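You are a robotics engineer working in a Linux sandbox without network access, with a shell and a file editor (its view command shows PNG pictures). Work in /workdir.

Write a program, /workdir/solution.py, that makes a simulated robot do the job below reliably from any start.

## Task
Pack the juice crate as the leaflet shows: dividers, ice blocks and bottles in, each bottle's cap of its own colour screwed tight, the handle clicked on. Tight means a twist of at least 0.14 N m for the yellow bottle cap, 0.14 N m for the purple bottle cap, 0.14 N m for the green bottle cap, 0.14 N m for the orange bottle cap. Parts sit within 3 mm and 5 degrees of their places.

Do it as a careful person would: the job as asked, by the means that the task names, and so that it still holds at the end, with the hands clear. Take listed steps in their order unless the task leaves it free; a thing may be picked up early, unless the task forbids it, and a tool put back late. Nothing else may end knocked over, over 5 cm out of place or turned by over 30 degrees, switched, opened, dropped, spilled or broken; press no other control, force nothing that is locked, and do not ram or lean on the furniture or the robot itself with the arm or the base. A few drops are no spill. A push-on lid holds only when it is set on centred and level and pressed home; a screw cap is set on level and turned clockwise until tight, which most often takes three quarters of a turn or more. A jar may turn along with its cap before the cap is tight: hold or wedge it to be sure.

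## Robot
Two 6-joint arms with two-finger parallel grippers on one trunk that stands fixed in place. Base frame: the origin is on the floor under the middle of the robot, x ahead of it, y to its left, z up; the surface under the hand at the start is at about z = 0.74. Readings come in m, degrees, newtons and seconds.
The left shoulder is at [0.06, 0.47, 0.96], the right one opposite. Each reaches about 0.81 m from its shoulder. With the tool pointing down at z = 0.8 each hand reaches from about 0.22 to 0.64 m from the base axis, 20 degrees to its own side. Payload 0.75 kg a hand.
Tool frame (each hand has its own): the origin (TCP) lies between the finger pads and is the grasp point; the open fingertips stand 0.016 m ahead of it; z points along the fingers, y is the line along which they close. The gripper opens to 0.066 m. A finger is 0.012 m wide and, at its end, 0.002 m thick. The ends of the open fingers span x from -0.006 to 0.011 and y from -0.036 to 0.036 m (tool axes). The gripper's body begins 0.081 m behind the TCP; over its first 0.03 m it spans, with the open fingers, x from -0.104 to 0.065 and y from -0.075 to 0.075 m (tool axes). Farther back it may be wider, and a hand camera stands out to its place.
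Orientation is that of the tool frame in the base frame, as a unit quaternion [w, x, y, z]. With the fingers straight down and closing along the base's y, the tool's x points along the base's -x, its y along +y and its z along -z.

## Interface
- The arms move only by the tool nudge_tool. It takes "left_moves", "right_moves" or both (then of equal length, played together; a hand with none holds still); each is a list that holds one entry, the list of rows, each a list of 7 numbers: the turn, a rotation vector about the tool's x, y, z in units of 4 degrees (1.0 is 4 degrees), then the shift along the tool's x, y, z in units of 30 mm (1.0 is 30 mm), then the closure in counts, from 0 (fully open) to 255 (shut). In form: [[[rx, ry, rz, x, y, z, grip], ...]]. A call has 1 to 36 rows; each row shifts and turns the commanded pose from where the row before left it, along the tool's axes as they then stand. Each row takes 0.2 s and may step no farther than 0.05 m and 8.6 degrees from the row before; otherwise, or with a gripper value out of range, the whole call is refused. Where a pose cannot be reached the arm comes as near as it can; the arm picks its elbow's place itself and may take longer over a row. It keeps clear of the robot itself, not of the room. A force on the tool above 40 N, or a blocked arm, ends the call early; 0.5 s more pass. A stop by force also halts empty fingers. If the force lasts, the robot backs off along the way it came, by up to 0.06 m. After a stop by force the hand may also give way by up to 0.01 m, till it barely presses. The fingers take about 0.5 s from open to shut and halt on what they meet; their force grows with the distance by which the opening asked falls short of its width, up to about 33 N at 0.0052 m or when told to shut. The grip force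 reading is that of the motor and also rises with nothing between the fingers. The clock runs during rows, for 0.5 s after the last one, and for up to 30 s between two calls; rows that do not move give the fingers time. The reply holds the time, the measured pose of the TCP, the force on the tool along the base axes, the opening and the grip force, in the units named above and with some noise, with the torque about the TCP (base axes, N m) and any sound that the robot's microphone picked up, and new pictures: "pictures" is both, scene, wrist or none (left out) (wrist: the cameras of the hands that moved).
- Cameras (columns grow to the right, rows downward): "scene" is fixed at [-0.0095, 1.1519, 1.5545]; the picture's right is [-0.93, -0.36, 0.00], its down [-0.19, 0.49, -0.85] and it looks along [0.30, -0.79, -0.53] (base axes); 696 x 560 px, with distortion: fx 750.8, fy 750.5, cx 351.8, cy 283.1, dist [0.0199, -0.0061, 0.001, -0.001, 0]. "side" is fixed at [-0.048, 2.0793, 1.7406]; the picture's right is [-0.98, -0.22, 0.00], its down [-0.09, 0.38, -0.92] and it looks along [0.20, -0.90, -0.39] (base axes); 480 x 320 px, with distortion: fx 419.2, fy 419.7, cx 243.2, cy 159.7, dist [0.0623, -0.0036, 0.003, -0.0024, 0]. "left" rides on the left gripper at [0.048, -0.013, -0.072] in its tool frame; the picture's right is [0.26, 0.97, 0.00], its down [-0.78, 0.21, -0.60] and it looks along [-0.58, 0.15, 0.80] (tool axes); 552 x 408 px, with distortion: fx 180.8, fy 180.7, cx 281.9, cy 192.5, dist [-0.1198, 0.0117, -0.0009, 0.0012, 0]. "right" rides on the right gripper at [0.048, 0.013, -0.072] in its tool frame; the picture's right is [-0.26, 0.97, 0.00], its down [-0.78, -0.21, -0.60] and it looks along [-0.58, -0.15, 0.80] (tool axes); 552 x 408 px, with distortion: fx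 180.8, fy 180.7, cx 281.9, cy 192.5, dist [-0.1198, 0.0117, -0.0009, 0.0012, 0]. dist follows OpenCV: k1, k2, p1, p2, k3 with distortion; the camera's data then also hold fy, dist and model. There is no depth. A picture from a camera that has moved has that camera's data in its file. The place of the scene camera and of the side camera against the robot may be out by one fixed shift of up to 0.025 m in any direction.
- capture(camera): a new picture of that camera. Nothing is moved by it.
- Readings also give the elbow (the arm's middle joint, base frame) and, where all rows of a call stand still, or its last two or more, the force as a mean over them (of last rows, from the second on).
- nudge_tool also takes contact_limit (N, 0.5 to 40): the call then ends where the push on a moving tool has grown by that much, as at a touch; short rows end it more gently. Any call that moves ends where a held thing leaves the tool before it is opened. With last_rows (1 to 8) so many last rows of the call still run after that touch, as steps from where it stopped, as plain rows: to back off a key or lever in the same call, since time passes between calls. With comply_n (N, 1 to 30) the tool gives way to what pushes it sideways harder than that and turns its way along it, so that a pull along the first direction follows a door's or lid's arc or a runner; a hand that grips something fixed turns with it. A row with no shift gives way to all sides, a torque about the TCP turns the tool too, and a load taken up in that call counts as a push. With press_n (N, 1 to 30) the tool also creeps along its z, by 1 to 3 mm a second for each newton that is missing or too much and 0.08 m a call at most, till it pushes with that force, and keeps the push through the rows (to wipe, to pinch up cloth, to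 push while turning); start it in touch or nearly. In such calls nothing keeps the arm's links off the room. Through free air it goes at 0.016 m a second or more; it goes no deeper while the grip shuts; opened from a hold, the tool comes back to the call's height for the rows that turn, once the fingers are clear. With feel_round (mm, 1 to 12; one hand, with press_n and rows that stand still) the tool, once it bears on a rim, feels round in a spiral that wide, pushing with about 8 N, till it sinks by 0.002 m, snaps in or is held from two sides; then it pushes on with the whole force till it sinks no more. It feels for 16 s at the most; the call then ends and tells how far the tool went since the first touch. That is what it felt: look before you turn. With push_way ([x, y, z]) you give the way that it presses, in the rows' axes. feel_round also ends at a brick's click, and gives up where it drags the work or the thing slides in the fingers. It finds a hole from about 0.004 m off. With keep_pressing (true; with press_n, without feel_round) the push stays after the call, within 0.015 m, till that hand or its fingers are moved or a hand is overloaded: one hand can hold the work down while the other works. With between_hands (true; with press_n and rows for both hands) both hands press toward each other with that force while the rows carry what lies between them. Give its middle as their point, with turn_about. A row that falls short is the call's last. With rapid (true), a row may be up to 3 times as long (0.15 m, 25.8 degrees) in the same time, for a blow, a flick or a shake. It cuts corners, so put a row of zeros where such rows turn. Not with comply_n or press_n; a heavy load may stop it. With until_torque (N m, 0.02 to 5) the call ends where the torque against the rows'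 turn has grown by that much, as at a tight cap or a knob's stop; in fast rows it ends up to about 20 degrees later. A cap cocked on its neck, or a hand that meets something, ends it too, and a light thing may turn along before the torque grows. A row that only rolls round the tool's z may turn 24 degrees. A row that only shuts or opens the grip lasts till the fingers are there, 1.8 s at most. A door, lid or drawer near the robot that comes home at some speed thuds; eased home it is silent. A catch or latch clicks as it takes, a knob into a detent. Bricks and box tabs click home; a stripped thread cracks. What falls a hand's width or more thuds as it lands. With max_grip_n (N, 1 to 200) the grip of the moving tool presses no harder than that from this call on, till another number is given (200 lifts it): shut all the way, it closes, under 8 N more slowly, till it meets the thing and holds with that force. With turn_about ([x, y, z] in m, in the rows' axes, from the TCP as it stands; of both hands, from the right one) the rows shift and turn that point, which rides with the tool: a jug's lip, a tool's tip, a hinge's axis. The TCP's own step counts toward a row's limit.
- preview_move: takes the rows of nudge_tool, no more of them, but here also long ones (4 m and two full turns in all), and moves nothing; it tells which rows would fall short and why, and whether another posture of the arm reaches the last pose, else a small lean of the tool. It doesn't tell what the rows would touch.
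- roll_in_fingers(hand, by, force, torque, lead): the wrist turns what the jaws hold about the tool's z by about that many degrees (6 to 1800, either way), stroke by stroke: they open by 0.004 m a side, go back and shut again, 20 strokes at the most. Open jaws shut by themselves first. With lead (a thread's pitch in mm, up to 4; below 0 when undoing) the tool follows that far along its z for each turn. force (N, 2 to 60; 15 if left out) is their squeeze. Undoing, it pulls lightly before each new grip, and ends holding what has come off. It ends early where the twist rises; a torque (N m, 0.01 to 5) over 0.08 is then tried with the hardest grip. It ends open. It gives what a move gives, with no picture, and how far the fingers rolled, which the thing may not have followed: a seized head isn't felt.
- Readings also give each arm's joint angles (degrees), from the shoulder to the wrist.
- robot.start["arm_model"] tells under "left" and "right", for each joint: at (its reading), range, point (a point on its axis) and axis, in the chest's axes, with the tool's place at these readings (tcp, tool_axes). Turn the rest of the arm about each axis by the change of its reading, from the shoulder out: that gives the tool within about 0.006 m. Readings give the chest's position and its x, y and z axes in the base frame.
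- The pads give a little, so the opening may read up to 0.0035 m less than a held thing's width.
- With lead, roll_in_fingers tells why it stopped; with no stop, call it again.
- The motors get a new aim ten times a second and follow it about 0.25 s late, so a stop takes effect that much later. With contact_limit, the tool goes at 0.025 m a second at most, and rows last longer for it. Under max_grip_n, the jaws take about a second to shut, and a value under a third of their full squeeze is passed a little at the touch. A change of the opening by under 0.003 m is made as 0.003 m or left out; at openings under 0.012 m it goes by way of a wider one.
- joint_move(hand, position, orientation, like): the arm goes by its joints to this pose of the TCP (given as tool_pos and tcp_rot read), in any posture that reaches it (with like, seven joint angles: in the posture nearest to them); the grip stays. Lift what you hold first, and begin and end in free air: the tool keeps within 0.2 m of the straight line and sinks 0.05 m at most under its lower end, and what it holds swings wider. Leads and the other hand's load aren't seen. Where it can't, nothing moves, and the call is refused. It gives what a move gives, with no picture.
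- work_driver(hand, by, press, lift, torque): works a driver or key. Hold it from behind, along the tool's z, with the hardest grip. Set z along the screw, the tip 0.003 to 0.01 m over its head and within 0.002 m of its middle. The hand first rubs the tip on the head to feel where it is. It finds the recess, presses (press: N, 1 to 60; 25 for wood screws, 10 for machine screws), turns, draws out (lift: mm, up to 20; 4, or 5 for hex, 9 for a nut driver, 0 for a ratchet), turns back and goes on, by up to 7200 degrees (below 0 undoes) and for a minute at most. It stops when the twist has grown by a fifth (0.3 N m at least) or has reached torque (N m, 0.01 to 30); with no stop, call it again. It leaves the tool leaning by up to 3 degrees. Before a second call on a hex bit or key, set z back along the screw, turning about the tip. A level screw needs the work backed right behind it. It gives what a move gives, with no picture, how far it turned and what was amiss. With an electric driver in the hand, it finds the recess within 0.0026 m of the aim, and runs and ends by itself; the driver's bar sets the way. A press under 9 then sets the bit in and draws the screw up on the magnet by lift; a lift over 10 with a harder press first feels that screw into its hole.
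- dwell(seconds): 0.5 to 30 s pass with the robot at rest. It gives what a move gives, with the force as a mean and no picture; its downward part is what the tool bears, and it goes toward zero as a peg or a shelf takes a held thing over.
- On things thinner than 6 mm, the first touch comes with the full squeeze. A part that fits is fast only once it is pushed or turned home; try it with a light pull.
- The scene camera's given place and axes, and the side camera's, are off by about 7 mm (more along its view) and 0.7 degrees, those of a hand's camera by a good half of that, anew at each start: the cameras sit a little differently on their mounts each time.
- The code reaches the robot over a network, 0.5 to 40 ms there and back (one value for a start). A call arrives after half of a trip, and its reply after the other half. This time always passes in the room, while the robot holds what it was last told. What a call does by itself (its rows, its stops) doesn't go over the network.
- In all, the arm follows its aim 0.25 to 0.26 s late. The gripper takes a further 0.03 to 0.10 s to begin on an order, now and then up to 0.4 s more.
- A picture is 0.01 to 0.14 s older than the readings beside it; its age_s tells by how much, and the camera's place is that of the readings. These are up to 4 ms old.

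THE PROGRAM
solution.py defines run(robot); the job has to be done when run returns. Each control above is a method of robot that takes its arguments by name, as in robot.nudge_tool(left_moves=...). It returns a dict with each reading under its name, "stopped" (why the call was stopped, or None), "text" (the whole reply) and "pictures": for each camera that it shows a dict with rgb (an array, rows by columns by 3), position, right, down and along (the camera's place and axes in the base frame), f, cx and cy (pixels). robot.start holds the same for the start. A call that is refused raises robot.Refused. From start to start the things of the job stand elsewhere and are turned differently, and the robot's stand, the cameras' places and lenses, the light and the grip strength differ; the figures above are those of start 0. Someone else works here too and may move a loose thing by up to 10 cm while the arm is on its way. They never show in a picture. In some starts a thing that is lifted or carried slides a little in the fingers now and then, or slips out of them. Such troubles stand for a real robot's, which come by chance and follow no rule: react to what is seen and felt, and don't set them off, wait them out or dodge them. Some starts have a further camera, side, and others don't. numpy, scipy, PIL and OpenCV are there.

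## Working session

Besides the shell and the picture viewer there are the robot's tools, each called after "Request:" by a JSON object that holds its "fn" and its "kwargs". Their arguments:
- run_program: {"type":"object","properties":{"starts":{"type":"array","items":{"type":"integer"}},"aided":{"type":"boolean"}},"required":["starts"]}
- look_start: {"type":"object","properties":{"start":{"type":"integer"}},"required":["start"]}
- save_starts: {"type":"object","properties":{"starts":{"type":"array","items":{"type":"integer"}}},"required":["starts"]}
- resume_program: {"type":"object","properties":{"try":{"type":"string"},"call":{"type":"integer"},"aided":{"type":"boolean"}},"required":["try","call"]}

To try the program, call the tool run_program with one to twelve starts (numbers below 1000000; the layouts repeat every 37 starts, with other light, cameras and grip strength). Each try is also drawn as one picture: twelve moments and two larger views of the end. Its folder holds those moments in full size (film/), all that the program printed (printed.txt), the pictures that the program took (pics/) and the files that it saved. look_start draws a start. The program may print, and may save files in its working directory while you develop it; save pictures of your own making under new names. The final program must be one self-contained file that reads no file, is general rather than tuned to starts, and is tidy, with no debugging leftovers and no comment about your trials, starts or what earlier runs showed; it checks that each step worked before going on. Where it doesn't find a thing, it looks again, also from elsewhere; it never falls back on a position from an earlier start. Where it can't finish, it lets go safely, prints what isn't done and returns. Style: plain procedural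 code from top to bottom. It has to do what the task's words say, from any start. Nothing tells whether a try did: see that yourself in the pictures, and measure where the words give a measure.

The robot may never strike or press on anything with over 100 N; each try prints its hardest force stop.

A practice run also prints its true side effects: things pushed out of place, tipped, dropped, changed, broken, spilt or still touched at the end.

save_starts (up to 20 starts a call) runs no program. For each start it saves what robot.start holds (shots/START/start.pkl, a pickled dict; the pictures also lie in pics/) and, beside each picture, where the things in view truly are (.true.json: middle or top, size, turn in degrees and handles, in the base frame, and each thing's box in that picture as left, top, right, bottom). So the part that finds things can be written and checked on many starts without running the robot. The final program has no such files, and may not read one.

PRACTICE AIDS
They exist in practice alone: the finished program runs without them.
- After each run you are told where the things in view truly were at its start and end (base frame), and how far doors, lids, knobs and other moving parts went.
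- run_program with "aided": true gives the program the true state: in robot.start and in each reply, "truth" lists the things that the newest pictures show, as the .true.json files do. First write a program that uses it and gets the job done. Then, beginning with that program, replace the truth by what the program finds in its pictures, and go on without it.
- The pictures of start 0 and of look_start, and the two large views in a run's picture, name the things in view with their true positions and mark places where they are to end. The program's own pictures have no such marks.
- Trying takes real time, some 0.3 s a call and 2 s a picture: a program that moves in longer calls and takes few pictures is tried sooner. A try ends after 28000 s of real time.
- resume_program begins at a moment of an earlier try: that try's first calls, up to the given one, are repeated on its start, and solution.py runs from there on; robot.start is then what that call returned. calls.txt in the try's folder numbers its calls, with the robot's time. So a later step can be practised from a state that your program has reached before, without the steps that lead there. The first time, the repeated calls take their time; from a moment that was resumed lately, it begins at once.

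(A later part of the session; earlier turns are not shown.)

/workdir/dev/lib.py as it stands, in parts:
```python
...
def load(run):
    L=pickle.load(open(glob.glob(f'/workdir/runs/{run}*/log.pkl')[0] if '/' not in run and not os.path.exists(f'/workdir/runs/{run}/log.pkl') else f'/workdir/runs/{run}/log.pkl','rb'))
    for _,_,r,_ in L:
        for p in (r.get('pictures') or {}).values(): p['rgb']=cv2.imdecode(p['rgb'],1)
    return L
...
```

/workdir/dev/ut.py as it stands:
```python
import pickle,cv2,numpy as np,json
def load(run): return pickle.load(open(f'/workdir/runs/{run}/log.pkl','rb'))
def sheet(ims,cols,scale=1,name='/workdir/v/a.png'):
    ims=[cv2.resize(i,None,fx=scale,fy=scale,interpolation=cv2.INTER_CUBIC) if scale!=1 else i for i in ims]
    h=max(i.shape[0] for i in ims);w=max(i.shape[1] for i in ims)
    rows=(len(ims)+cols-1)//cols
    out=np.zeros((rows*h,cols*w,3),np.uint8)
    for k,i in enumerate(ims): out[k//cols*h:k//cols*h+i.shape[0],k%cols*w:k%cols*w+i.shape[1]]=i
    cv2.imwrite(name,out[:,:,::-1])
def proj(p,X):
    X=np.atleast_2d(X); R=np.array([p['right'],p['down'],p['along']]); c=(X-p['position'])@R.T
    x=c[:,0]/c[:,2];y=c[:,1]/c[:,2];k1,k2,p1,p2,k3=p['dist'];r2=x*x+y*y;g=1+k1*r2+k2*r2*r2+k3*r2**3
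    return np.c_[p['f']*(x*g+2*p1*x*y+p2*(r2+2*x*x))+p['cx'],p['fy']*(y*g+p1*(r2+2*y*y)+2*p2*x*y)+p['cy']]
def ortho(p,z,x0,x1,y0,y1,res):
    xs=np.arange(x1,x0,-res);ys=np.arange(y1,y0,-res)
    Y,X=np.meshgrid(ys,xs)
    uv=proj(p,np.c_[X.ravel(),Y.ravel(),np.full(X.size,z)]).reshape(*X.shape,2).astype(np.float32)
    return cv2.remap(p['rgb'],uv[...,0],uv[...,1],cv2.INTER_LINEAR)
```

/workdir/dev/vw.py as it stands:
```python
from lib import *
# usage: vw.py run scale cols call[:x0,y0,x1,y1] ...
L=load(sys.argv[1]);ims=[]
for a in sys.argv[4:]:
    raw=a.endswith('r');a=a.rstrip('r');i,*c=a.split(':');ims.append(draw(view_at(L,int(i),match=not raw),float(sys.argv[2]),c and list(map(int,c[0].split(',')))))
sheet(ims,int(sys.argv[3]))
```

```bash
cd /workdir/runs; head -60 014_start1/notes.txt | cut -c1-170
```

```text
12 40s STEP put the first short divider in
12 40s slide crate right 5.63 [0.34 0.01] 79.9 79.9 ['purple cap']
12 40s aside purple cap right 0.905 [0.30 -0.27] []
13 51s reach purple cap right support 1 28.9 off 0.85 0.0536
15 54s down [0.8 -2.7 2.7] None
18 57s grip 38.4 [1.9 -0.8 2.7]
19 58s lifted 1 17.5 [0.3 -1.1 -0.0 1.6 0.4 2.7]
21 64s put down purple cap [2.5 1.3 -0.7] 0.299
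23 66s slide crate right 0.116 [0.34 0.01] 79.7 79.9 []
24 71s reach crate right support 0.976 84.4 off 0.628 0.0358
26 75s down [0.3 1.1 1.9] None
29 78s grip 9.6 [-0.94 -0.93 0.09]
32 83s slid [-0.8 2.7] 0.212 0.99
32 83s crate effort 0.0456 [334.2 12.7] 80.1
32 83s plan first short divider ('left', np.float64(0.6), 0, [])
34 93s reach first short divider left support 0.925 52.3 off 0.917 0.53
36 97s down [0.3 0.0 2.7] None
39 100s grip 3.8 [-0.2 0.0 1.3]
40 101s lifted 0.973 33.8 [-0.1 0.1 -0.1 0.0 -0.3 1.8]
41 105s SLID first short divider 0.723 0.829 [-8.1 0.5 -0.1 -0.4 -8.1 0.8]
41 105s line up 7.35 [-8.1 0.9 -0.9 0.7 -6.4 89.3] 0.991 0.969
48 112s line up 0.882 [0.1 -0.0 -0.2 0.0 0.7 61.0] 0.983 0.962
49 114s lowered [0.3 0.2 -0.2 0.2 1.3 58.4] [-1.2 1.1 0.5] True 0.948
49 114s line up 1.51 [0.3 0.2 -0.2 0.2 1.3 58.4] 0.948 0.977
52 117s line up 0.981 [-0.2 -0.2 0.3 0.0 -0.7 61.5] 0.946 0.956
53 119s lowered [-0.1 0.1 0.2 0.4 -0.3 58.5] [1.0 0.2 3.4] True 0.973
53 119s line up 0.574 [-0.1 0.1 0.2 0.4 -0.3 58.5] 0.973 0.969
56 121s line up 0.474 [0.0 0.0 -0.1 0.4 -0.2 61.0] 0.937 0.956
57 123s lowered [0.1 0.1 0.4 -0.1 -0.5 58.5] [-1.1 0.6 -0.4] True 0.972
57 123s line up 0.943 [0.1 0.1 0.4 -0.1 -0.5 58.5] 0.972 0.954
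60 126s line up 0.891 [-0.0 -0.0 -0.0 -0.7 0.5 63.9] 0.972 0.965
61 128s lowered [0.4 0.4 0.3 -2.0 1.8 57.7] [0.40 -0.20 0.90] True 0.916
61 128s line up 2.85 [0.4 0.4 0.3 -2.0 1.8 57.7] 0.916 0.978
64 131s line up 0.473 [-0.1 -0.2 -0.1 -0.2 -0.3 61.6] 0.946 0.956
65 133s lowered [0.5 0.5 0.2 -2.4 0.8 57.4] [-0.4 1.1 0.4] True 0.947
65 133s line up 2.56 [0.5 0.5 0.2 -2.4 0.8 57.4] 0.947 0.978
71 139s line up 0.901 [0.4 0.0 -0.1 -0.3 0.8 64.1] 0.973 0.965
72 142s SLID first short divider 0.261 0.804 [0.2 1.9 1.5 0.1 -0.7 -5.4]
72 142s lowered [0.5 2.2 2.9 2.2 4.1 35.7] [0.70 0.40 -0.60] True 0.901
73 146s SLID first short divider 0.366 0.587 [0.4 4.7 1.7 -5.3 -0.6 0.1]
73 146s lowered [1.7 6.5 3.5 -9.2 5.7 20.4] [-0.1 -1.1 2.6] True 0.709
74 149s SLID first short divider 0.311 0.445 [-0.0 0.4 -0.1 -1.3 0.2 -2.0]
74 149s lowered [0.6 1.2 -1.6 -1.3 0.9 6.4] [-0.9 1.7 2.6] True 0.617
75 152s lowered [0.7 0.7 -0.0 -0.8 -0.5 5.7] [-2.7 5.7 19.9] False 0.563
75 152s TROUBLE the first short divider does not go in
77 161s SLID first short divider 0.18 0.374 [0.1 1.7 2.1 -2.4 -1.3 -5.3]
77 161s line up 7.81 [-0.0 2.3 2.3 -1.4 -5.4 29.3] 0.442 0.824
83 166s line up 1.33 [-0.1 -0.7 0.2 0.9 -0.7 18.3] 0.415 0.834
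84 168s lowered [-0.1 -0.4 -0.0 0.7 -0.2 15.8] [-0.9 0.1 4.7] True 0.385
84 168s line up 0.71 [-0.1 -0.4 -0.0 0.7 -0.2 15.8] 0.385 0.949
87 171s line up 0.385 [0.1 -0.4 0.1 0.2 -0.2 20.0] 0.519 0.875
88 173s lowered [0.1 -0.4 -0.0 1.0 1.2 15.6] [-0.3 -0.7 2.4] True 0.442
88 173s line up 1.6 [0.1 -0.4 -0.0 1.0 1.2 15.6] 0.442 0.882
93 177s gone [('crate', '0.30 0.31 12')]
93 177s line up 0.539 [-0.3 -0.3 -0.3 -0.2 -0.2 20.4] 0.461 0.876
94 180s lowered [-0.1 0.2 0.3 0.2 -0.2 16.6] [-3.3 0.1 -0.7] True 0.403
94 180s line up 0.574 [-0.1 0.2 0.3 0.2 -0.2 16.6] 0.403 0.885
96 182s line up 0.804 [0.4 0.1 0.1 0.5 -0.5 21.4] 0.38 0.899
97 184s lowered [0.1 -0.7 0.1 1.4 -2.6 16.3] [0.1 -0.6 2.9] True 0.44
97 184s line up 3.06 [0.1 -0.7 0.1 1.4 -2.6 16.3] 0.44 0.584
```

```bash
cd /workdir/dev; python vw.py 014_start1 1.6 3 40:130,30,430,312 41:130,30,430,312 49:130,30,430,312 72:130,30,430,312 73:130,30,430,312 75:130,30,430,312 && cat t13.py
```

```text
from lib import *
L=load(sys.argv[1]);ims=[]
for a in sys.argv[3:]:
    v=view_at(L,int(a));t=THINGS[sys.argv[2]];px,ins=project(v,apply(t['pose'],t['shape']['points']));c=np.clip(px[ins].mean(0),[60,60],[492,348]).astype(int)
    crop=(c[0]-60,c[1]-60,c[0]+60,c[1]+60);ims.append(draw(v,2.5,crop));print(a,np.linalg.norm(t['pose'][:3,3]-v['camera'][:3,3]))
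sheet(ims,4)
```

View /workdir/v/a.png

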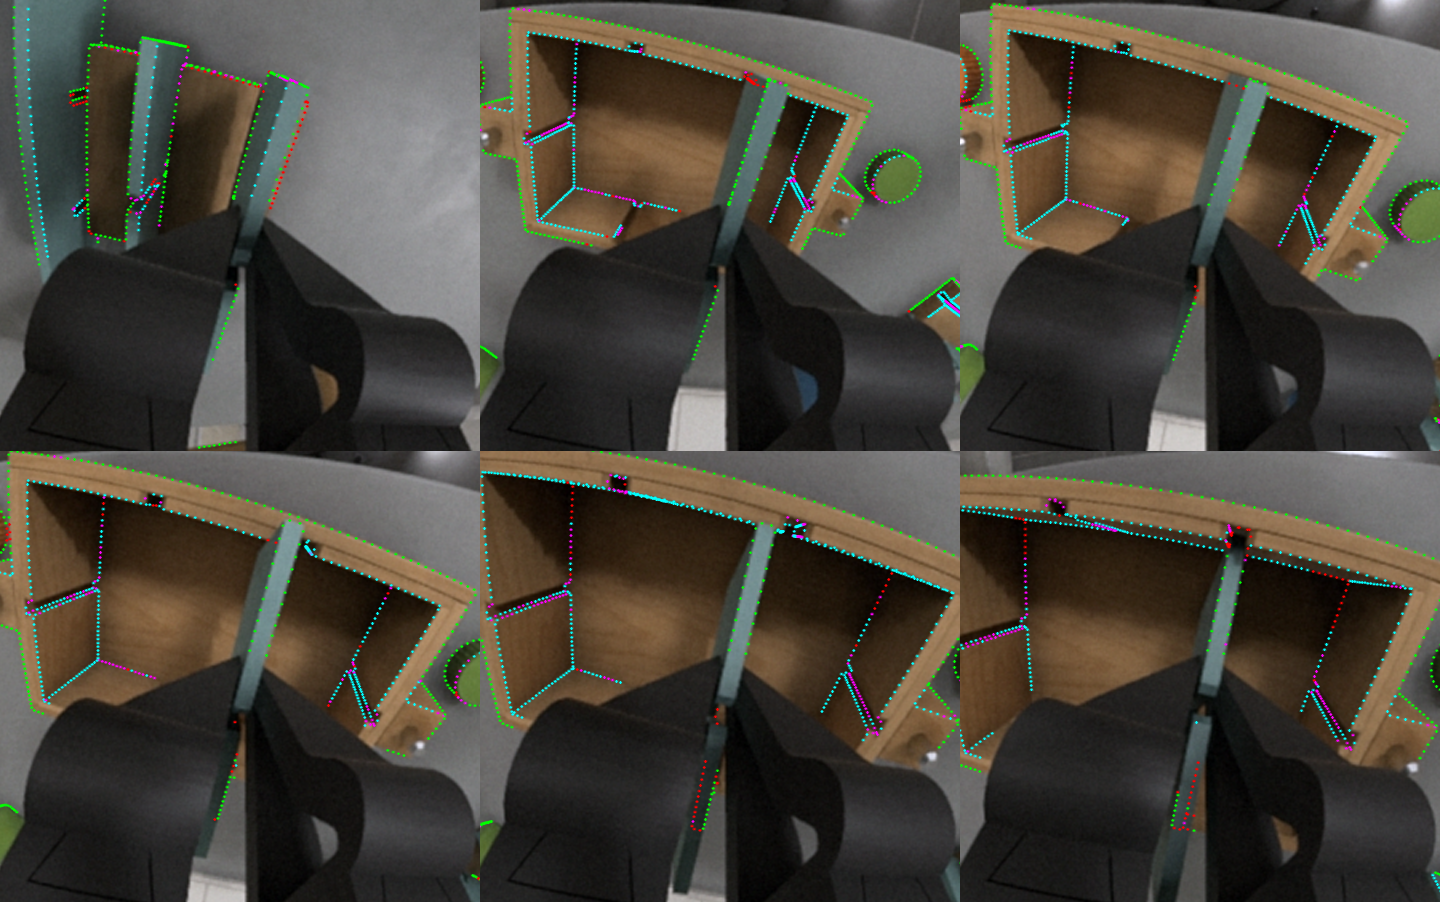

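```bash
cd /workdir/runs; for k in 2 4 9; do echo == $k; grep -E "SLID|TROUBLE|gone|found|SLIPPED|rechecked|PACKED|SCREWED|crate effort|slid |HANDLE|rolled" 014_start$k/notes.txt | cut -c1-150 | head -64; done
```

```text
== 2
20 61s gone [('orange cap', '0.00 0.00 30')]
20 61s found orange cap [316.3 -7.1] was [345.4 71.1]
20 61s slid [1.7 0.6] 0.167 0.93
20 61s crate effort 8.7 [426.7 10.6] -102
37 88s SLID first short divider 0.516 0.716 [8.8 -4.4 -1.0 5.6 10.2 -5.3]
38 92s SLID first short divider 0.684 0.761 [0.0 5.2 0.7 -5.8 -0.0 0.8]
39 95s SLID first short divider 0.647 0.754 [0.3 3.3 -0.2 -3.3 0.0 -0.2]
41 102s SLID first short divider 0.021 0.796 [-1.9 5.4 0.7 -5.3 -2.7 0.3]
42 106s SLID first short divider 0.661 0.853 [0.7 1.4 -0.4 -0.8 0.5 -0.2]
45 110s PACKED first short divider [0.15 -0.22 -0.02 -0.16 -0.16 0.10] 0.907 72.5
54 126s slid [1.4 -0.1] -0.0546 0.954
54 126s crate effort 6.02 [411.4 9.9] -102
69 158s SLID second short divider 0.515 0.841 [-10.3 -2.0 0.4 2.0 -10.9 -1.5]
70 160s SLID second short divider 0.0384 0.815 [4.9 -5.3 2.2 5.3 6.1 -2.7]
71 162s SLID second short divider 0.017 0.833 [-3.3 -3.5 -1.3 3.0 -3.8 1.1]
75 170s PACKED second short divider [-0.38 -0.18 -0.09 -0.04 0.40 0.41] 0.972 68.8
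91 198s PACKED long divider [-0.14 0.05 -0.02 0.02 0.12 0.52] 1 29.3
111 236s PACKED first ice block [0.1 0.3 -1.1 -0.6 -0.8 0.9] 0.961 60.6
127 269s SLID second ice block 0.572 0.656 [0.0 0.8 -0.4 -1.2 -0.1 0.0]
130 273s PACKED second ice block [-0.1 0.5 -0.9 1.3 -1.0 0.7] 0.957 62.3
155 324s PACKED green bottle [0.5 0.3 -0.0 1.3 -0.1 -0.2] 0.8 30.1
166 345s SLID yellow bottle 0.415 0.511 [0.07 0.52 0.20 -0.63 0.04 -0.38]
177 372s PACKED yellow bottle [-0.3 -0.4 -0.3 2.1 -1.8 -0.0] 0.806 37.2
177 372s TROUBLE the yellow bottle is not in its place
196 408s PACKED yellow bottle [0.15 0.00 -0.39 0.95 0.34 0.35] 0.892 44.5
198 416s yaw rechecked purple bottle 3.76
205 426s SLID purple bottle 0.447 0.551 [-0.5 0.2 -0.1 0.1 -0.0 -2.1]
212 439s PACKED purple bottle [0.1 -0.1 0.4 0.9 -1.4 0.2] 0.839 41.9
234 483s PACKED orange bottle [-0.1 -0.2 1.0 2.6 -1.7 0.1] 0.849 33.1
234 483s TROUBLE the orange bottle is not in its place
249 512s PACKED orange bottle [0.1 0.2 1.0 1.1 0.8 0.3] 0.857 32.8
260 533s SLID green cap 0.612 0.711 [2.5 1.1 0.1 -0.2 0.6 -0.6]
274 639s rolled 407 7 the twist at the wrist rose to the torque asked for None
275 640s SCREWED [-0.4 0.6 -0.0 0.1 0.1 108.7] 0.947
306 754s rolled 733 7 the twist at the wrist rose to the torque asked for None
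307 755s SCREWED [0.1 -0.2 0.0 -0.1 -0.0 107.8] 1
324 784s SLID purple cap 0.791 0.871 [2.1 -1.1 -0.0 0.4 0.4 -0.5]
345 900s rolled 736 7 the twist at the wrist rose to the torque asked for None
346 902s SCREWED [0.1 0.1 0.0 0.0 0.0 108.1] 0.854
355 916s TROUBLE there is no way to set the orange cap aside
355 916s TROUBLE there is no way to set the orange cap aside
355 916s TROUBLE there is no way to set the orange cap aside
355 916s TROUBLE there is no way to set the orange cap aside
355 916s TROUBLE there is no way to set the orange cap aside
355 916s TROUBLE there is no way to set the orange cap aside
== 4
32 88s slid [2.6 4.4] 0.344 0.861
32 88s crate effort 6.44 [412.6 14.4] -104
40 105s SLID first short divider 0.705 0.836 [5.0 -0.5 -0.0 1.7 5.3 -0.8]
89 163s SLID first short divider 0.709 0.796 [-0.6 -2.0 -0.2 3.8 -0.1 -6.4]
89 163s TROUBLE the first short divider does not go in
91 169s SLID first short divider 0.719 0.835 [-4.5 4.5 0.5 -6.6 -5.1 5.9]
149 233s TROUBLE the first short divider does not go in
173 267s SLIPPED first short divider [561.8 286.4 829.1]
173 267s TROUBLE the first short divider has slipped out
207 382s SLID first short divider 0.768 0.882 [0.3 -0.3 -0.1 -0.3 -0.2 3.2]
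214 396s gone [('purple bottle', '0.18 0.36 17')]
214 396s SLID first short divider 0.778 0.918 [5.5 0.2 0.0 0.2 5.5 0.2]
215 399s SLID first short divider 0.137 0.817 [-2.0 0.8 1.0 0.8 -2.8 0.4]
218 403s found purple bottle [412.1 -147.0] was [413.0 -155.5]
218 403s PACKED first short divider [0.24 -0.12 -0.17 -0.16 -0.27 -0.05] 0.991 77.3
235 435s SLID second short divider 0.602 0.884 [4.8 1.8 0.3 -1.9 6.4 -7.0]
236 438s SLID second short divider 0.224 0.771 [-1.7 -1.2 0.3 1.8 -2.1 -0.9]
239 442s PACKED second short divider [0.29 -0.02 -0.10 -0.04 -0.31 0.06] 0.975 73.1
255 471s PACKED long divider [-0.12 -0.02 -0.02 0.02 0.05 0.37] 0.971 26.7
272 504s PACKED first ice block [-0.09 0.27 -0.27 0.86 0.27 0.81] 0.923 63.5
285 536s SLID second ice block 0.714 0.813 [0.40 -0.00 -0.09 0.02 0.65 0.01]
288 540s PACKED second ice block [0.3 0.0 -0.4 -1.1 -1.1 0.5] 0.932 63.2
290 550s gone [('green bottle', '0.36 0.80 43')]
290 550s found green bottle [683.0 -213.6] was [683.8 -212.1]
290 550s TROUBLE the green bottle is not where it was
313 595s PACKED green bottle [0.4 0.3 0.1 -0.0 2.6 -0.2] 0.695 37.5
319 613s SLID yellow bottle 0.231 0.646 [-0.2 -0.3 -0.4 1.1 -0.4 -5.5]
322 617s SLID yellow bottle 0.482 0.571 [0.08 0.40 0.16 -0.43 0.04 -0.40]
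327 629s PACKED yellow bottle [0.20 -0.23 0.33 0.51 0.20 0.10] 0.855 30.1
335 643s SLID purple bottle 0.529 0.6 [-0.4 0.2 0.0 -0.0 -0.1 -1.4]
350 666s PACKED purple bottle [0.15 -0.83 -0.69 0.59 -0.72 0.19] 0.846 47.2
370 708s PACKED orange bottle [0.6 -0.0 0.4 1.2 2.6 -0.2] 0.78 37
370 708s TROUBLE the orange bottle is not in its place
387 738s PACKED orange bottle [-0.0 0.1 0.4 -1.1 0.1 0.1] 0.83 33
414 830s rolled 263 6 the arm has no room for the strokes None
415 831s SCREWED [0.1 -0.3 -0.0 -0.1 -0.0 112.5] 0.812
415 831s TROUBLE the left arm finds no way
415 831s TROUBLE the left arm finds no way
415 831s TROUBLE the left arm finds no way
415 831s TROUBLE the left arm finds no way
415 831s TROUBLE the left arm finds no way
415 831s TROUBLE the left arm finds no way
== 9
31 82s slid [2.1 2.5] 0.214 1
31 82s crate effort 0.285 [337.1 12.5] -89.8
40 102s SLID first short divider 0.809 0.881 [6.3 -0.5 -0.1 0.5 6.4 -0.3]
90 160s TROUBLE the first short divider does not go in
92 167s SLID first short divider 0.445 0.832 [-6.3 0.1 0.0 -0.1 -6.3 0.4]
140 224s TROUBLE the first short divider does not go in
189 282s TROUBLE the first short divider does not go in
206 316s SLID first short divider 0.814 0.893 [6.1 0.4 0.0 -0.4 6.2 0.2]
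207 318s SLID first short divider 0.446 0.842 [0.3 2.2 -0.1 -2.3 0.1 -0.4]
213 329s PACKED first short divider [0.24 0.01 -0.10 -0.06 -0.26 -0.03] 1 78.9
225 355s SLID second short divider 0.75 0.875 [6.8 1.1 0.2 -0.7 7.0 -0.3]
226 358s SLID second short divider 0.255 0.835 [0.3 0.8 0.1 -1.2 0.0 1.0]
230 364s PACKED second short divider [0.42 0.26 -0.13 0.12 -0.46 0.41] 0.991 76.3
252 402s PACKED long divider [-0.07 0.09 -0.16 0.05 -0.18 0.47] 0.866 36.1
268 431s PACKED first ice block [-0.0 0.2 -1.0 -0.9 0.2 0.6] 0.975 52.4
287 471s PACKED second ice block [0.0 0.4 -0.9 -0.2 -1.3 0.7] 0.947 61.3
295 489s TROUBLE the fingers have missed the green bottle
337 553s PACKED green bottle [0.1 -0.1 0.9 1.2 0.1 0.2] 0.747 36.1
357 587s PACKED yellow bottle [0.1 0.1 1.3 -0.1 -0.7 0.4] 0.861 36.6
369 617s yaw rechecked purple bottle 5.51
374 624s SLIPPED purple bottle [514.3 -473.9 892.6]
374 624s TROUBLE the purple bottle has slipped out
378 633s found purple bottle [512.7 -471.0] was [513.3 -470.7]
387 655s SLID purple bottle 0.417 0.504 [-5.6 -0.2 -1.7 0.3 -10.4 1.2]
393 662s SLID purple bottle 0.494 0.566 [-0.1 0.5 -1.3 -0.7 0.0 1.1]
431 709s TROUBLE the purple bottle does not go in
443 735s SLIPPED purple bottle [328.6 -247.6 953.0]
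443 735s TROUBLE the purple bottle has slipped out
445 742s found purple bottle [325.6 -248.1] was [327.3 -247.7]
495 806s TROUBLE the purple bottle does not go in
549 882s TROUBLE the purple bottle does not go in
573 927s PACKED purple bottle [0.1 0.2 1.1 1.6 -1.3 0.4] 0.775 49.2
588 956s PACKED orange bottle [-0.03 0.11 0.11 0.13 -0.64 0.34] 0.849 33.1
596 972s SLID green cap 0.742 0.822 [-0.33 -0.79 0.05 0.12 0.02 -0.13]
601 983s SLID green cap 0.528 0.604 [-0.1 -2.6 0.0 0.8 0.2 -1.0]
604 986s SLID green cap 0.527 0.632 [-0.2 0.4 -0.2 -1.1 -0.4 1.3]
617 1070s rolled 745 7 the twist at the wrist rose to the torque asked for None
618 1071s SCREWED [0.1 -0.9 0.0 -0.2 -0.0 107.8] 1
648 1179s rolled 739 7 the twist at the wrist rose to the torque asked for None
649 1180s SCREWED [0.3 0.1 0.0 0.0 -0.1 107.9] 1
678 1292s rolled 724 7 the twist at the wrist rose to the torque asked for None
679 1294s SCREWED [-0.1 0.2 0.0 0.1 0.0 107.1] 1
692 1321s SLID orange cap 0.683 0.78 [-0.6 -1.1 0.0 0.4 -0.2 -0.5]
701 1421s rolled 322 6 the twist at the wrist rose to the torque asked for None
702 1423s SCREWED [-0.0 0.1 -0.0 0.0 -0.0 109.8] 0.947
707 1494s rolled 387 5 the twist at the wrist rose to the torque asked for None
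708 1495s SCREWED [0.0 -0.2 0.0 -0.0 0.0 106.7] 0.941
772 1580s TROUBLE the handle does not go in
773 1589s SLID handle 0.543 0.833 [-0.2 -1.3 0.1 3.4 -0.3 -2.8]
846 1677s TROUBLE the handle does not go in
925 1777s TROUBLE the handle does not go in
996 1870s TROUBLE the handle does not go in
1064 1960s TROUBLE the handle does not go in
1124 2042s TROUBLE the handle does not go in
```

```bash
cd /workdir/runs; awk '$1>=287 && $1<=297' 014_start9/notes.txt | cut -c1-150; awk '$1>=357 && $1<=447' 014_start9/notes.txt | grep -v "line up" | cut -c1-150; cd ../dev; cat > tl.py <<'E'
from lib import *
# usage: tl.py run hand thingword from to : readings and truth per call
L=pickle.load(open(glob.glob(f'/workdir/runs/{sys.argv[1]}/log.pkl')[0],'rb'));h=sys.argv[2]
for i in range(int(sys.argv[4]),int(sys.argv[5])+1):
    n,kw,r,s=L[i];T=[(np.round(np.array(x['centre'])*1e3).astype(int).tolist(),int(x['yaw']),x['tilt']) for x in r.get('truth',[]) if sys.argv[3] in x['name'] and 'leaflet' not in x['name']]
    print(i,'%.1f'%r['t'],len(kw.get(h+'_moves',[[]])[0]),np.round(np.array(r[h+'_tool_pos'])*1e3).astype(int),'w%.1f'%(r[h+'_width']*1e3),'F',r[h+'_force'],(r['stopped'] or '')[:70],r.get('heard',''),T if r.get('pictures') else '')
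E
python tl.py 014_start9 right beetroot 369 378; python tl.py 014_start9 right beetroot 432 445
```

```text
287 471s PACKED second ice block [0.0 0.4 -0.9 -0.2 -1.3 0.7] 0.947 61.3
287 471s STEP put the green bottle in
287 471s plan green bottle ('right', np.float64(1.4), 30, [])
289 480s reach green bottle right support 0.825 30.8 off 1.58 0.17
291 484s down [2.1 0.2 4.2] None
294 488s grip 40.4 [3.2 -0.7 2.4]
295 489s TROUBLE the fingers have missed the green bottle
296 490s plan green bottle ('right', np.float64(1.4), 30, [])
297 492s reach green bottle right support 0.852 33.1 off 0.867 3.17
357 587s PACKED yellow bottle [0.1 0.1 1.3 -0.1 -0.7 0.4] 0.861 36.6
357 587s STEP put the purple bottle in
357 587s plan purple bottle ('right', np.float64(5.5), 51, [])
357 587s aside purple bottle right 6.99 [0.51 -0.47] []
358 592s reach purple bottle right support 0.743 29.1 off 1.52 2.72
360 595s down [2.0 1.0 0.6] None
363 598s grip 30.8 [-1.5 -1.4 0.0]
364 599s lifted 0.85 35.2 [-0.1 -0.3 -3.2 0.5 -1.8 -0.6]
366 607s put down purple bottle [1.3 -0.8 0.2] 0.608
368 610s plan purple bottle ('right', np.float64(0.0), 0, [])
369 617s yaw rechecked purple bottle 5.51
369 617s reach purple bottle right support 0.724 30 off 1.22 5.94
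371 620s down [0.5 -0.2 2.5] None
373 622s grip 30.8 [-0.24 0.33 -0.07]
374 624s SLIPPED purple bottle [514.3 -473.9 892.6]
374 624s TROUBLE the purple bottle has slipped out
378 633s found purple bottle [512.7 -471.0] was [513.3 -470.7]
378 633s plan purple bottle ('right', np.float64(0.0), 0, [])
379 637s reach purple bottle right support 0.713 30.9 off 0.44 1.64
381 641s down [0.3 0.5 2.0] None
384 644s grip 30.8 [0.05 -0.38 -0.83]
385 645s lifted 0.886 17.2 [0.16 0.29 -0.01 -0.92 0.21 -0.90]
387 655s SLID purple bottle 0.417 0.504 [-5.6 -0.2 -1.7 0.3 -10.4 1.2]
393 662s SLID purple bottle 0.494 0.566 [-0.1 0.5 -1.3 -0.7 0.0 1.1]
394 665s lowered [0.0 0.4 0.4 -0.2 -1.6 57.6] [-0.2 -0.8 -1.3] True 0.724
400 672s lowered [0.5 0.2 -0.2 -1.4 -0.7 57.4] [-1.2 -0.7 0.8] True 0.732
405 678s lowered [0.1 -0.3 -0.2 1.3 -0.9 57.9] [-1.5 -2.2 -1.1] True 0.653
410 683s lowered [0.2 -0.3 -0.2 0.6 -1.5 57.7] [-1.4 -1.9 -0.8] True 0.694
415 689s lowered [-0.0 -0.1 0.3 -0.0 -1.7 57.6] [-1.5 -1.4 0.9] True 0.617
419 694s lowered [0.1 0.2 -0.0 -0.7 1.4 57.9] [-0.60 -0.70 1.00] True 0.705
423 699s lowered [0.5 0.2 -0.5 -1.4 1.1 58.0] [-0.7 -0.3 1.3] True 0.689
427 704s lowered [-0.1 0.1 -0.2 -0.2 -1.1 57.7] [-1.6 0.2 -0.1] True 0.728
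431 709s lowered [0.3 -0.1 -0.2 0.3 -0.3 57.7] [-0.3 -1.1 0.0] True 0.667
431 709s TROUBLE the purple bottle does not go in
433 715s put down purple bottle [6.2 -2.0 2.9] 0.588
435 718s plan purple bottle ('right', np.float64(0.0), 0, [])
436 726s reach purple bottle right support 0.742 31.8 off 0.843 0.577
438 729s down [0.6 -1.2 2.4] None
441 732s grip 31.2 [-0.31 -0.30 -0.03]
442 734s lifted 0.867 17.2 [0.4 -0.8 0.8 1.6 0.7 0.2]
443 735s SLIPPED purple bottle [328.6 -247.6 953.0]
443 735s TROUBLE the purple bottle has slipped out
445 742s found purple bottle [325.6 -248.1] was [327.3 -247.7]
445 742s plan purple bottle ('right', np.float64(0.0), 0, [])
446 745s reach purple bottle right support 0.754 28.4 off 0.475 0.0617
369 616.7 30 [ 507 -468  910] w49.8 F [-2.0, 0.2, 0.6]   [([507, -466, 800], -65, 0)]
370 618.3 4 [ 508 -469  884] w49.8 F [0.6, -0.1, 1.4]   [([507, -466, 800], -65, 0)]
371 620.2 4 [ 508 -469  858] w49.8 F [0.2, -0.1, 0.4]   
372 621.1 2 [ 508 -469  860] w49.8 F [-2.0, -0.6, -0.2]   
373 622.2 2 [ 509 -470  860] w30.8 F [-1.7, 0.3, 0.4]   
374 623.7 4 [ 510 -470  890] w0.0 F [-0.8, 0.4, -2.0] stopped in row 4 (right hand): the held thing left the tool; the comma  [([506, -466, 800], -67, 0)]
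375 624.8 2 [ 510 -470  890] w8.0 F [0.3, -0.4, 0.4]   
376 626.4 5 [ 509 -470  933] w8.0 F [0.2, 0.2, -1.9]   
377 629.0 10 [ 411 -316 1018] w8.0 F [0.2, 0.1, -2.1]   [([506, -466, 800], -67, 0)]
378 633.0 16 [ 434 -358 1019] w8.0 F [2.4, 0.9, -0.3]   [([506, -466, 800], -67, 0)]
432 712.5 14 [ 304 -245  886] w30.8 F [0.7, 0.9, -1.5]   [([314, -247, 825], 180, 5)]
433 714.9 7 [ 308 -244  863] w30.8 F [1.1, 0.2, 0.7] stopped in row 7 (right hand): the force on the tool changed by as muc  
434 716.0 2 [ 306 -244  862] w39.8 F [-1.0, -0.8, -1.0]   
435 717.6 5 [ 306 -244  908] w39.8 F [0.6, 0.1, -1.5]   [([322, -245, 800], 180, 0)]
436 725.8 34 [ 321 -250  907] w49.8 F [1.7, 1.6, -0.8]   [([322, -245, 800], 180, 0)]
437 727.3 4 [ 321 -249  884] w49.8 F [-0.5, -0.6, 1.7]   [([322, -245, 800], 180, 0)]
438 729.2 4 [ 321 -248  860] w49.8 F [0.9, 0.5, 1.0]   
439 730.1 2 [ 322 -248  860] w49.8 F [1.9, 2.5, -0.7]   
440 731.1 2 [ 322 -248  862] w49.8 F [0.4, 0.5, -2.0]   
441 732.2 2 [ 323 -248  862] w31.2 F [0.7, 0.5, 0.4]   
442 733.6 4 [ 321 -249  890] w31.2 F [-0.5, 1.7, -3.8]   [([321, -247, 828], 180, 0)]
443 735.2 13 [ 322 -246  952] w0.0 F [0.2, 0.2, -1.0] stopped in row 5 (right hand): the held thing left the tool; the comma  [([322, -247, 800], 180, 0)]
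444 736.4 2 [ 322 -246  952] w10.0 F [-0.8, -0.1, 0.9]   
445 741.8 24 [ 394 -246 1016] w10.0 F [-2.4, -1.0, -0.9]   [([322, -247, 800], 180, 0)]
```

```bash
cd /workdir/runs; awk '$1>=708 && $1<=775' 014_start9/notes.txt | cut -c1-150; cd ../dev;  python tl.py 014_start9 left handle 716 775 | grep '\[(' | cut -c1-150 | head -12; python tl.py 014_start9 left crate 722 730 | grep '\[(' | cut -c1-150
```

```text
708 1495s SCREWED [0.0 -0.2 0.0 -0.0 0.0 106.7] 0.941
708 1495s bottle [0.1 0.2 -4.7 -0.3 0.5 0.2] 0.523
709 1498s reach orange cap right support 0.944 18 off 0.393 0.0973
711 1502s down [2.7 -1.0 4.5] None
717 1508s bottle [0.1 0.2 -0.1 0.0 1.2 0.2] 0.641
717 1508s STEP click the handle on
717 1508s plan handle ('left', np.float64(0.4), 10, [])
719 1515s reach handle left support 0.871 178 off 1.57 0.254
723 1521s down [0.6 1.2 -0.7] None
725 1523s grip 21.2 [-0.11 -0.47 0.17]
726 1524s lifted 1 83.6 [0.37 0.34 0.59 -0.39 0.19 0.80]
727 1531s line up 2.24 [0.5 -0.4 0.1 2.0 -0.8 86.6] 0.863 0.911
729 1534s line up 0.897 [0.0 0.0 -0.3 0.2 -0.4 16.5] 0.942 0.652
730 1535s lowered [-0.5 0.3 -0.5 -2.2 -1.5 17.8] [-3.0 3.5 -2.1] True 0.948
730 1535s line up 3.39 [-0.5 0.3 -0.5 -2.2 -1.5 17.8] 0.948 0.72
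733 1538s line up 0.581 [0.1 -0.0 0.0 0.1 0.5 16.7] 0.938 0.669
734 1540s lowered [0.3 -0.1 -0.1 -0.4 0.5 16.8] [-1.7 2.4 -1.2] True 0.959
734 1540s line up 0.809 [0.3 -0.1 -0.1 -0.4 0.5 16.8] 0.959 0.621
738 1544s line up 0.65 [-0.1 -0.1 -0.0 0.3 -0.6 16.9] 0.938 0.713
739 1545s lowered [-0.0 -0.1 -0.1 0.1 -0.6 16.9] [1.1 -1.2 2.5] True 0.945
739 1545s line up 0.727 [-0.0 -0.1 -0.1 0.1 -0.6 16.9] 0.945 0.611
743 1549s line up 0.629 [-0.2 -0.1 0.1 -0.5 -0.2 16.9] 0.93 0.674
744 1551s lowered [0.1 -0.1 0.1 -0.5 -0.1 16.9] [1.0 -0.3 2.0] True 0.925
744 1551s line up 0.611 [0.1 -0.1 0.1 -0.5 -0.1 16.9] 0.925 0.642
750 1556s line up 2.5 [0.1 -0.7 0.1 2.5 0.0 18.3] 0.916 0.659
752 1558s line up 0.976 [0.0 -0.0 0.1 0.8 -0.2 18.2] 0.934 0.684
753 1560s lowered [-0.1 -0.2 0.2 0.8 -0.7 17.2] [-2.0 1.8 -1.0] True 0.929
753 1560s line up 1.36 [-0.1 -0.2 0.2 0.8 -0.7 17.2] 0.929 0.675
757 1564s line up 0.979 [-0.2 -0.0 -0.1 0.8 -0.3 17.1] 0.946 0.677
758 1566s lowered [0.3 -0.2 -0.1 1.1 0.1 16.9] [-0.7 -0.3 2.0] True 0.929
758 1566s line up 1.1 [0.3 -0.2 -0.1 1.1 0.1 16.9] 0.929 0.656
764 1571s line up 1.06 [-0.0 -0.0 0.1 0.8 -0.6 17.4] 0.933 0.65
765 1573s lowered [0.3 -0.1 -0.0 0.8 -0.4 17.1] [-0.8 2.8 -0.4] True 0.927
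765 1573s line up 0.943 [0.3 -0.1 -0.0 0.8 -0.4 17.1] 0.927 0.698
768 1576s line up 0.674 [-0.3 -0.1 -0.1 0.1 -0.4 17.3] 0.941 0.652
769 1577s lowered [-0.0 -0.0 0.0 0.8 0.6 17.0] [-1.1 2.2 -1.2] True 0.941
769 1577s line up 1 [-0.0 -0.0 0.0 0.8 0.6 17.0] 0.941 0.701
771 1579s line up 0.734 [-0.2 -0.2 0.0 -0.0 -0.7 17.1] 0.941 0.693
772 1580s lowered [-0.2 -0.1 -0.0 -1.0 -2.5 17.2] [-1.4 2.0 -0.9] True 0.946
772 1580s TROUBLE the handle does not go in
773 1589s SLID handle 0.543 0.833 [-0.2 -1.3 0.1 3.4 -0.3 -2.8]
774 1591s put down handle [1.6 1.4 2.1] 0.369
717 1508.3 0 [ 293  421 1031] w50.2 F [-0.6, -0.1, 0.9]   [([479, 471, 804], 11, 0)]
719 1515.4 11 [482 470 908] w38.2 F [-2.4, 0.3, -0.7]   [([479, 471, 804], 11, 0)]
720 1516.7 3 [481 472 891] w38.2 F [1.2, -0.1, 1.2]   [([479, 471, 804], 11, 0)]
726 1524.5 4 [477 470 894] w21.2 F [-0.2, -0.2, -3.3]   [([478, 471, 833], 11, 1)]
727 1530.7 27 [ 340   15 1015] w21.2 F [2.7, -2.3, 1.1]   [([336, 8, 954], -107, 0)]
729 1533.6 1 [342  16 945] w21.2 F [0.4, -1.1, 6.9]   [([337, 9, 884], -108, 0)]
730 1535.2 10 [342  17 946] w21.2 F [-3.0, 3.5, -2.1] stopped in row 4 (left hand): the force on the tool changed by as much  [([336, 12, 885], -108, 
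733 1538.2 1 [342  15 945] w21.2 F [3.0, -2.4, 1.8]   [([337, 9, 884], -107, 1)]
734 1539.8 10 [342  15 945] w21.2 F [-1.7, 2.4, -1.2] stopped in row 4 (left hand): the force on the tool changed by as much  [([337, 9, 884], -107, 1
738 1543.7 1 [341  14 945] w21.2 F [3.0, -3.8, 1.0]   [([336, 9, 884], -107, 1)]
739 1545.2 10 [341  14 945] w21.2 F [1.1, -1.2, 2.5] stopped in row 4 (left hand): the force on the tool changed by as much  [([336, 9, 884], -107, 1)
743 1549.0 1 [342  14 945] w21.2 F [2.6, -3.7, 0.5]   [([337, 8, 884], -107, 1)]
726 1524.5 4 [477 470 894] w21.2 F [-0.2, -0.2, -3.3]   [([339, 14, 780], -107, 0)]
727 1530.7 27 [ 340   15 1015] w21.2 F [2.7, -2.3, 1.1]   [([339, 14, 780], -107, 0)]
729 1533.6 1 [342  16 945] w21.2 F [0.4, -1.1, 6.9]   [([339, 14, 780], -107, 0)]
730 1535.2 10 [342  17 946] w21.2 F [-3.0, 3.5, -2.1] stopped in row 4 (left hand): the force on the tool changed by as much  [([339, 14, 780], -107, 
```

```bash
cd /workdir/dev; python vw.py 014_start9 1.5 3 720:80,0,480,312 726:80,0,480,312 727:80,0,480,312 733:80,0,480,312 733:80,0,480,312r 773:80,0,480,312
```

```text
(no output)
```

View /workdir/v/a.png

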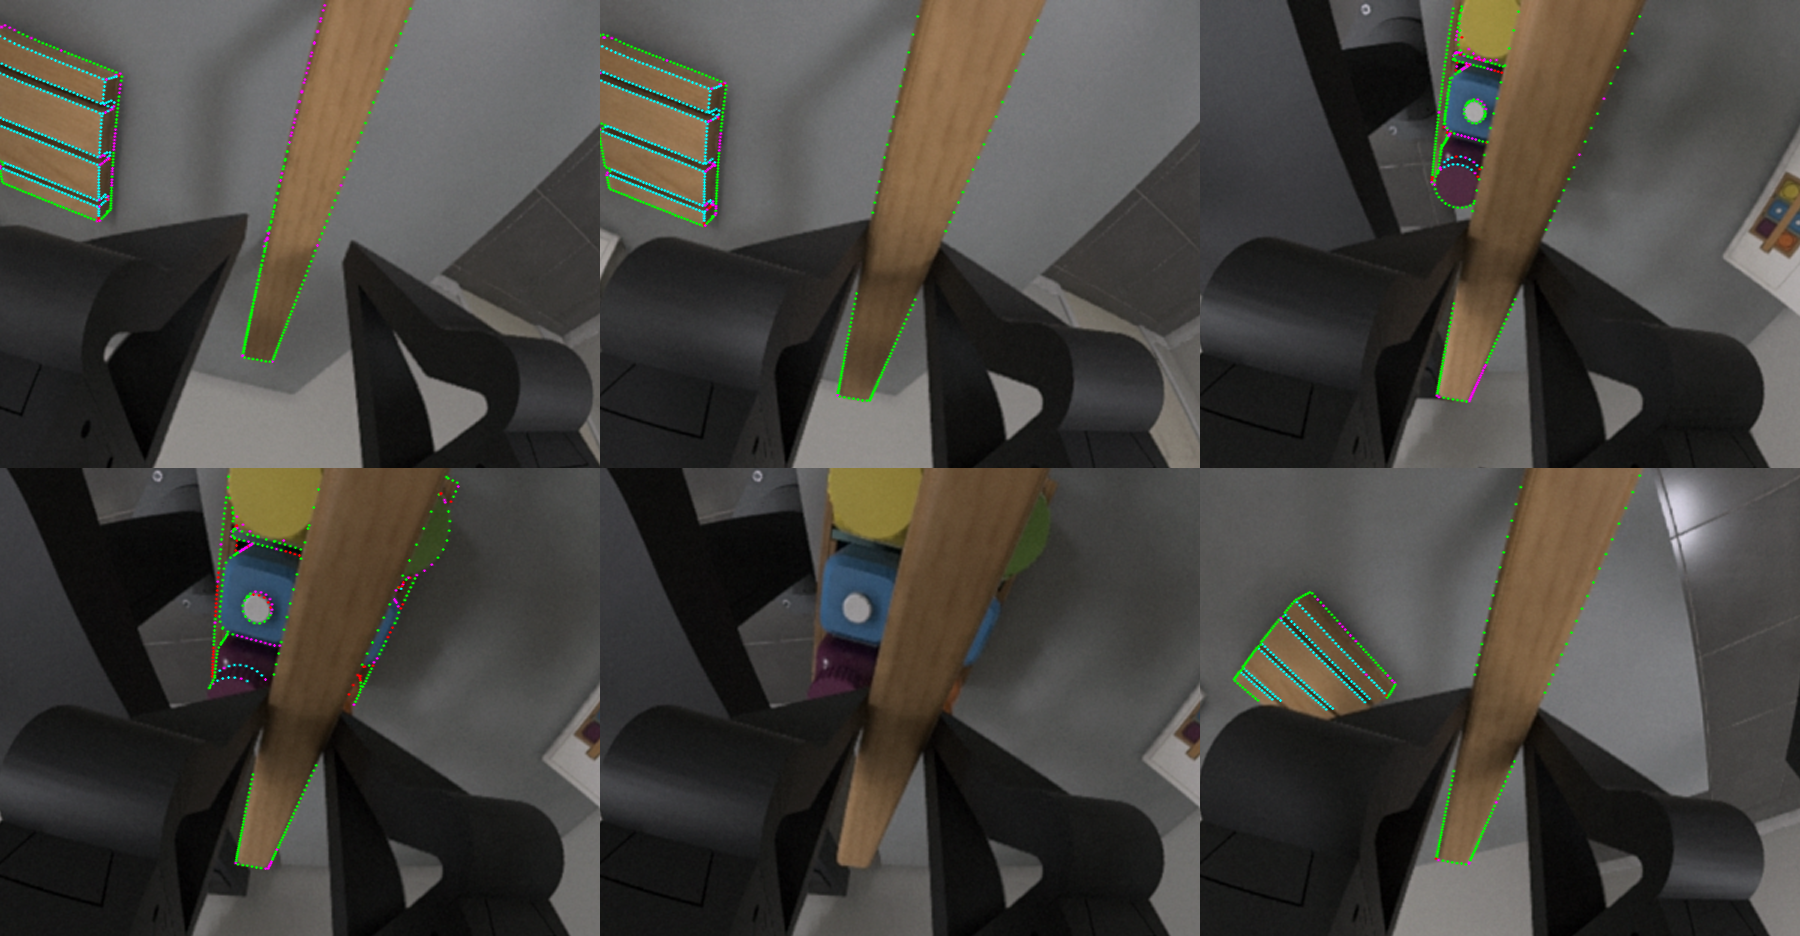

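```bash
cd /workdir/dev; python - <<'E'
import pickle,numpy as np
for run,calls in (('014_start4',(413,414,415,416,417)),('014_start2',(273,274,305,306,344,345)),('014_start9',(616,617,700,701,706,707))):
    L=pickle.load(open(f'/workdir/runs/{run}/log.pkl','rb'))
    for i in calls:
        n,kw,r,s=L[i]
        if not r: continue
        for h in('left','right'):
            if h==kw.get('hand') or h+'_moves' in kw: print(run,i,n,h,r[h+'_joint angles'],r[h+'_tool_pos'],r[h+'_torque'],r[h+'_force'],r.get(h+" joints allow a turn about the tool's z of"))
print(L[701][2]['text'][:600])
print(L[0][2]['arm_model']['left']['range'])
E
awk '$1>=249 && $1<=278' ../runs/014_start2/notes.txt | cut -c1-140;python tl.py 014_start2 right "green bottle cap" 266 278 | grep '\[(' | cut -c1-180
```

```text
014_start4 413 nudge_tool left [45.4, 52.3, 0.0, 40.9, 1.8, 83.9, 4.1] [0.465, 0.0502, 0.8803] [-0.04, -0.07, -0.01] [1.5, -0.9, -1.3] [180.0, -170.0]
014_start4 414 roll_in_fingers left [45.7, 50.8, 0.0, 46.0, 1.5, 80.2, -174.9] [0.4599, 0.0523, 0.8685] [0.03, 0.12, 0.12] [3.7, -3.4, 0.3] None
014_start4 415 nudge_tool left [46.0, 50.4, 0.0, 39.0, 1.4, 88.2, -175.1] [0.4576, 0.0511, 0.9092] [-0.05, -0.07, 0.02] [-0.2, 0.7, -1.9] [0.0, -350.0]
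014_start4 416 nudge_tool left [46.0, 50.3, 0.0, 38.7, 1.4, 88.3, -175.1] [0.4579, 0.0507, 0.9111] [0.01, 0.04, 0.01] [2.2, -1.8, -0.5] [0.0, -350.0]
014_start4 417 nudge_tool left [46.0, 56.3, 0.0, 18.1, 1.3, 103.0, -175.2] [0.46, 0.0492, 0.9584] [-0.03, -0.04, -0.02] [-2.5, 2.2, -1.2] [0.0, -350.0]
014_start2 273 nudge_tool left [48.0, 53.4, 0.0, 39.9, -3.1, 87.3, 5.0] [0.4517, 0.0504, 0.8748] [0.09, 0.02, 0.02] [4.9, -4.5, 0.6] [180.0, -170.0]
014_start2 274 roll_in_fingers left [48.3, 52.0, 0.0, 45.5, -3.3, 81.1, -40.9] [0.4514, 0.0482, 0.8594] [-0.06, -0.07, 0.03] [-0.8, 1.1, -0.2] None
014_start2 305 nudge_tool left [49.5, 37.5, 0.0, 69.0, -1.7, 73.1, 6.6] [0.4011, 0.0793, 0.8767] [0.02, 0.0, 0.05] [-1.3, 2.7, -0.4] [180.0, -160.0]
014_start2 306 roll_in_fingers left [49.7, 37.6, 0.0, 67.8, -1.7, 73.9, -8.5] [0.4019, 0.0757, 0.8818] [0.04, 0.07, 0.02] [1.3, -2.1, -0.1] None
014_start2 344 nudge_tool right [58.1, 40.9, 0.0, 63.7, -5.4, 76.5, 20.3] [0.3549, -0.0311, 0.874] [0.08, -0.01, -0.01] [-0.3, -1.6, -0.5] [150.0, -190.0]
014_start2 345 roll_in_fingers right [58.6, 41.6, 0.0, 64.0, -6.1, 75.3, -12.5] [0.3539, -0.0288, 0.8661] [0.06, -0.02, -0.02] [-1.5, -3.0, -0.7] None
014_start9 616 nudge_tool left [53.2, 35.9, 0.0, 72.0, -1.0, 74.2, -7.7] [0.3638, 0.0696, 0.8759] [-0.03, 0.01, 0.0] [1.3, -4.1, -0.5] [160.0, -180.0]
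014_start9 617 roll_in_fingers left [53.4, 35.9, 0.0, 73.4, -1.4, 72.0, 23.8] [0.3633, 0.0691, 0.8688] [0.04, 0.11, -0.01] [1.2, -1.5, 0.1] None
014_start9 700 nudge_tool right [52.8, 35.6, 0.0, 71.9, 4.0, 72.3, 15.4] [0.3582, -0.056, 0.8793] [-0.07, 0.04, -0.03] [1.8, 1.3, -1.2] [160.0, -190.0]
014_start9 701 roll_in_fingers right [52.8, 36.4, 0.0, 74.0, 4.3, 68.6, 100.1] [0.3579, -0.0549, 0.8621] [-0.06, 0.01, 0.02] [-0.2, 0.7, -0.2] None
014_start9 706 nudge_tool right [53.8, 36.1, 0.0, 71.2, 4.3, 73.0, 32.2] [0.3498, -0.0494, 0.8789] [-0.01, 0.02, 0.01] [-1.5, -2.4, -0.6] [140.0, -200.0]
014_start9 707 roll_in_fingers right [54.0, 36.7, 0.0, 70.6, 3.6, 72.1, 16.3] [0.3534, -0.0457, 0.8765] [-0.05, 0.06, -0.01] [1.1, 1.4, -0.1] None
t: 1421.1
left_tool_pos: [0.2933, 0.4214, 1.0313]
left_tcp_rot: [0.064, 0.153, 0.986, 0.003]
left_force: [1.0, -0.1, 0.3]
left_mean force: [0.06, -0.05, -0.1]
left_torque: [-0.06, -0.02, -0.01]
left_width: 0.0502
left_finger_force: 0.1
left_joint angles: [12.5, -27.6, 0.0, 122.2, -0.9, 78.1, -5.2]
left_elbow: [-0.024, 0.4889, 1.2531]
right_tool_pos: [0.3579, -0.0549, 0.8621]
right_tcp_rot: [-0.032, 0.414, 0.91, 0.017]
right_force: [-0.2, 0.7, -0.2]
right_mean force: [0.27, 0.42, 0.61]
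right_torque: [-0.06, 0.01, 0.02]
right_width: 0.066
right_finger_force: 0.1
right_joint angles: [52.8, 36.4, 
[[-175.0, 175.0], [-104.0, 70.0], [0.0, 0.0], [2.0, 178.0], [-175.0, 175.0], [-105.0, 126.0], [-175.0, 175.0]]
249 512s PACKED orange bottle [0.1 0.2 1.0 1.1 0.8 0.3] 0.857 32.8
249 512s STEP screw the green cap tight
249 512s plan green cap ('right', np.float64(1.9), 30, [])
250 517s reach green cap right support 0.927 36.5 off 1.02 0.11
252 521s down [-0.7 -1.1 -1.1] None
254 523s grip 38.4 [0.57 -0.08 -0.39]
255 524s lifted 1 23.3 [0.65 0.32 0.01 -0.03 0.21 0.34]
256 529s line up 5.85 [-0.6 0.5 0.1 -4.0 -4.6 26.6] 0.791 0.75
260 533s SLID green cap 0.612 0.711 [2.5 1.1 0.1 -0.2 0.6 -0.6]
260 533s line up 1.52 [2.8 1.1 0.4 -0.8 1.2 12.9] 0.957 0.741
263 536s line up 1.01 [-0.7 -0.4 0.2 -0.2 0.9 12.4] 0.955 0.732
264 538s lowered [-0.6 -0.6 -0.1 0.2 0.4 1.4] [-1.3 -2.3 2.0] True 1
267 542s SET ON [1.0 -0.7 0.0 -0.3 -0.6 -0.4] 1
269 550s reach green cap left support 1 19 off 0.674 0.124
271 554s down [1.8 0.3 6.1] None
274 639s rolled 407 7 the twist at the wrist rose to the torque asked for None
275 640s SCREWED [-0.4 0.6 -0.0 0.1 0.1 108.7] 0.947
275 640s bottle [0.4 0.5 -6.1 -0.9 0.5 0.1] 0.847
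276 644s reach green cap left support 0.91 23.1 off 0.278 0.571
278 648s down [3.0 -1.1 9.0] None
267 541.5 5 [447  52 916] w47.5 F [0.7, 0.4, -1.7]   [([448, 50, 869], 118, 0)]
269 550.3 0 [ 296 -422 1033] w47.5 F [1.8, 0.4, 0.1]   [([448, 50, 869], 118, 0)]
270 552.0 0 [ 295 -422 1033] w47.5 F [0.4, -0.8, 0.4]   [([448, 50, 869], 118, 0)]
275 640.4 0 [ 294 -423 1033] w47.5 F [0.3, 0.1, 0.2]   [([450, 50, 866], 36, 0)]
276 643.8 0 [ 294 -423 1033] w47.5 F [-0.5, -0.4, -0.3]   [([450, 50, 866], 36, 0)]
277 645.5 0 [ 294 -423 1033] w47.5 F [-0.1, -0.1, 0.5]   [([450, 50, 866], 36, 0)]
```

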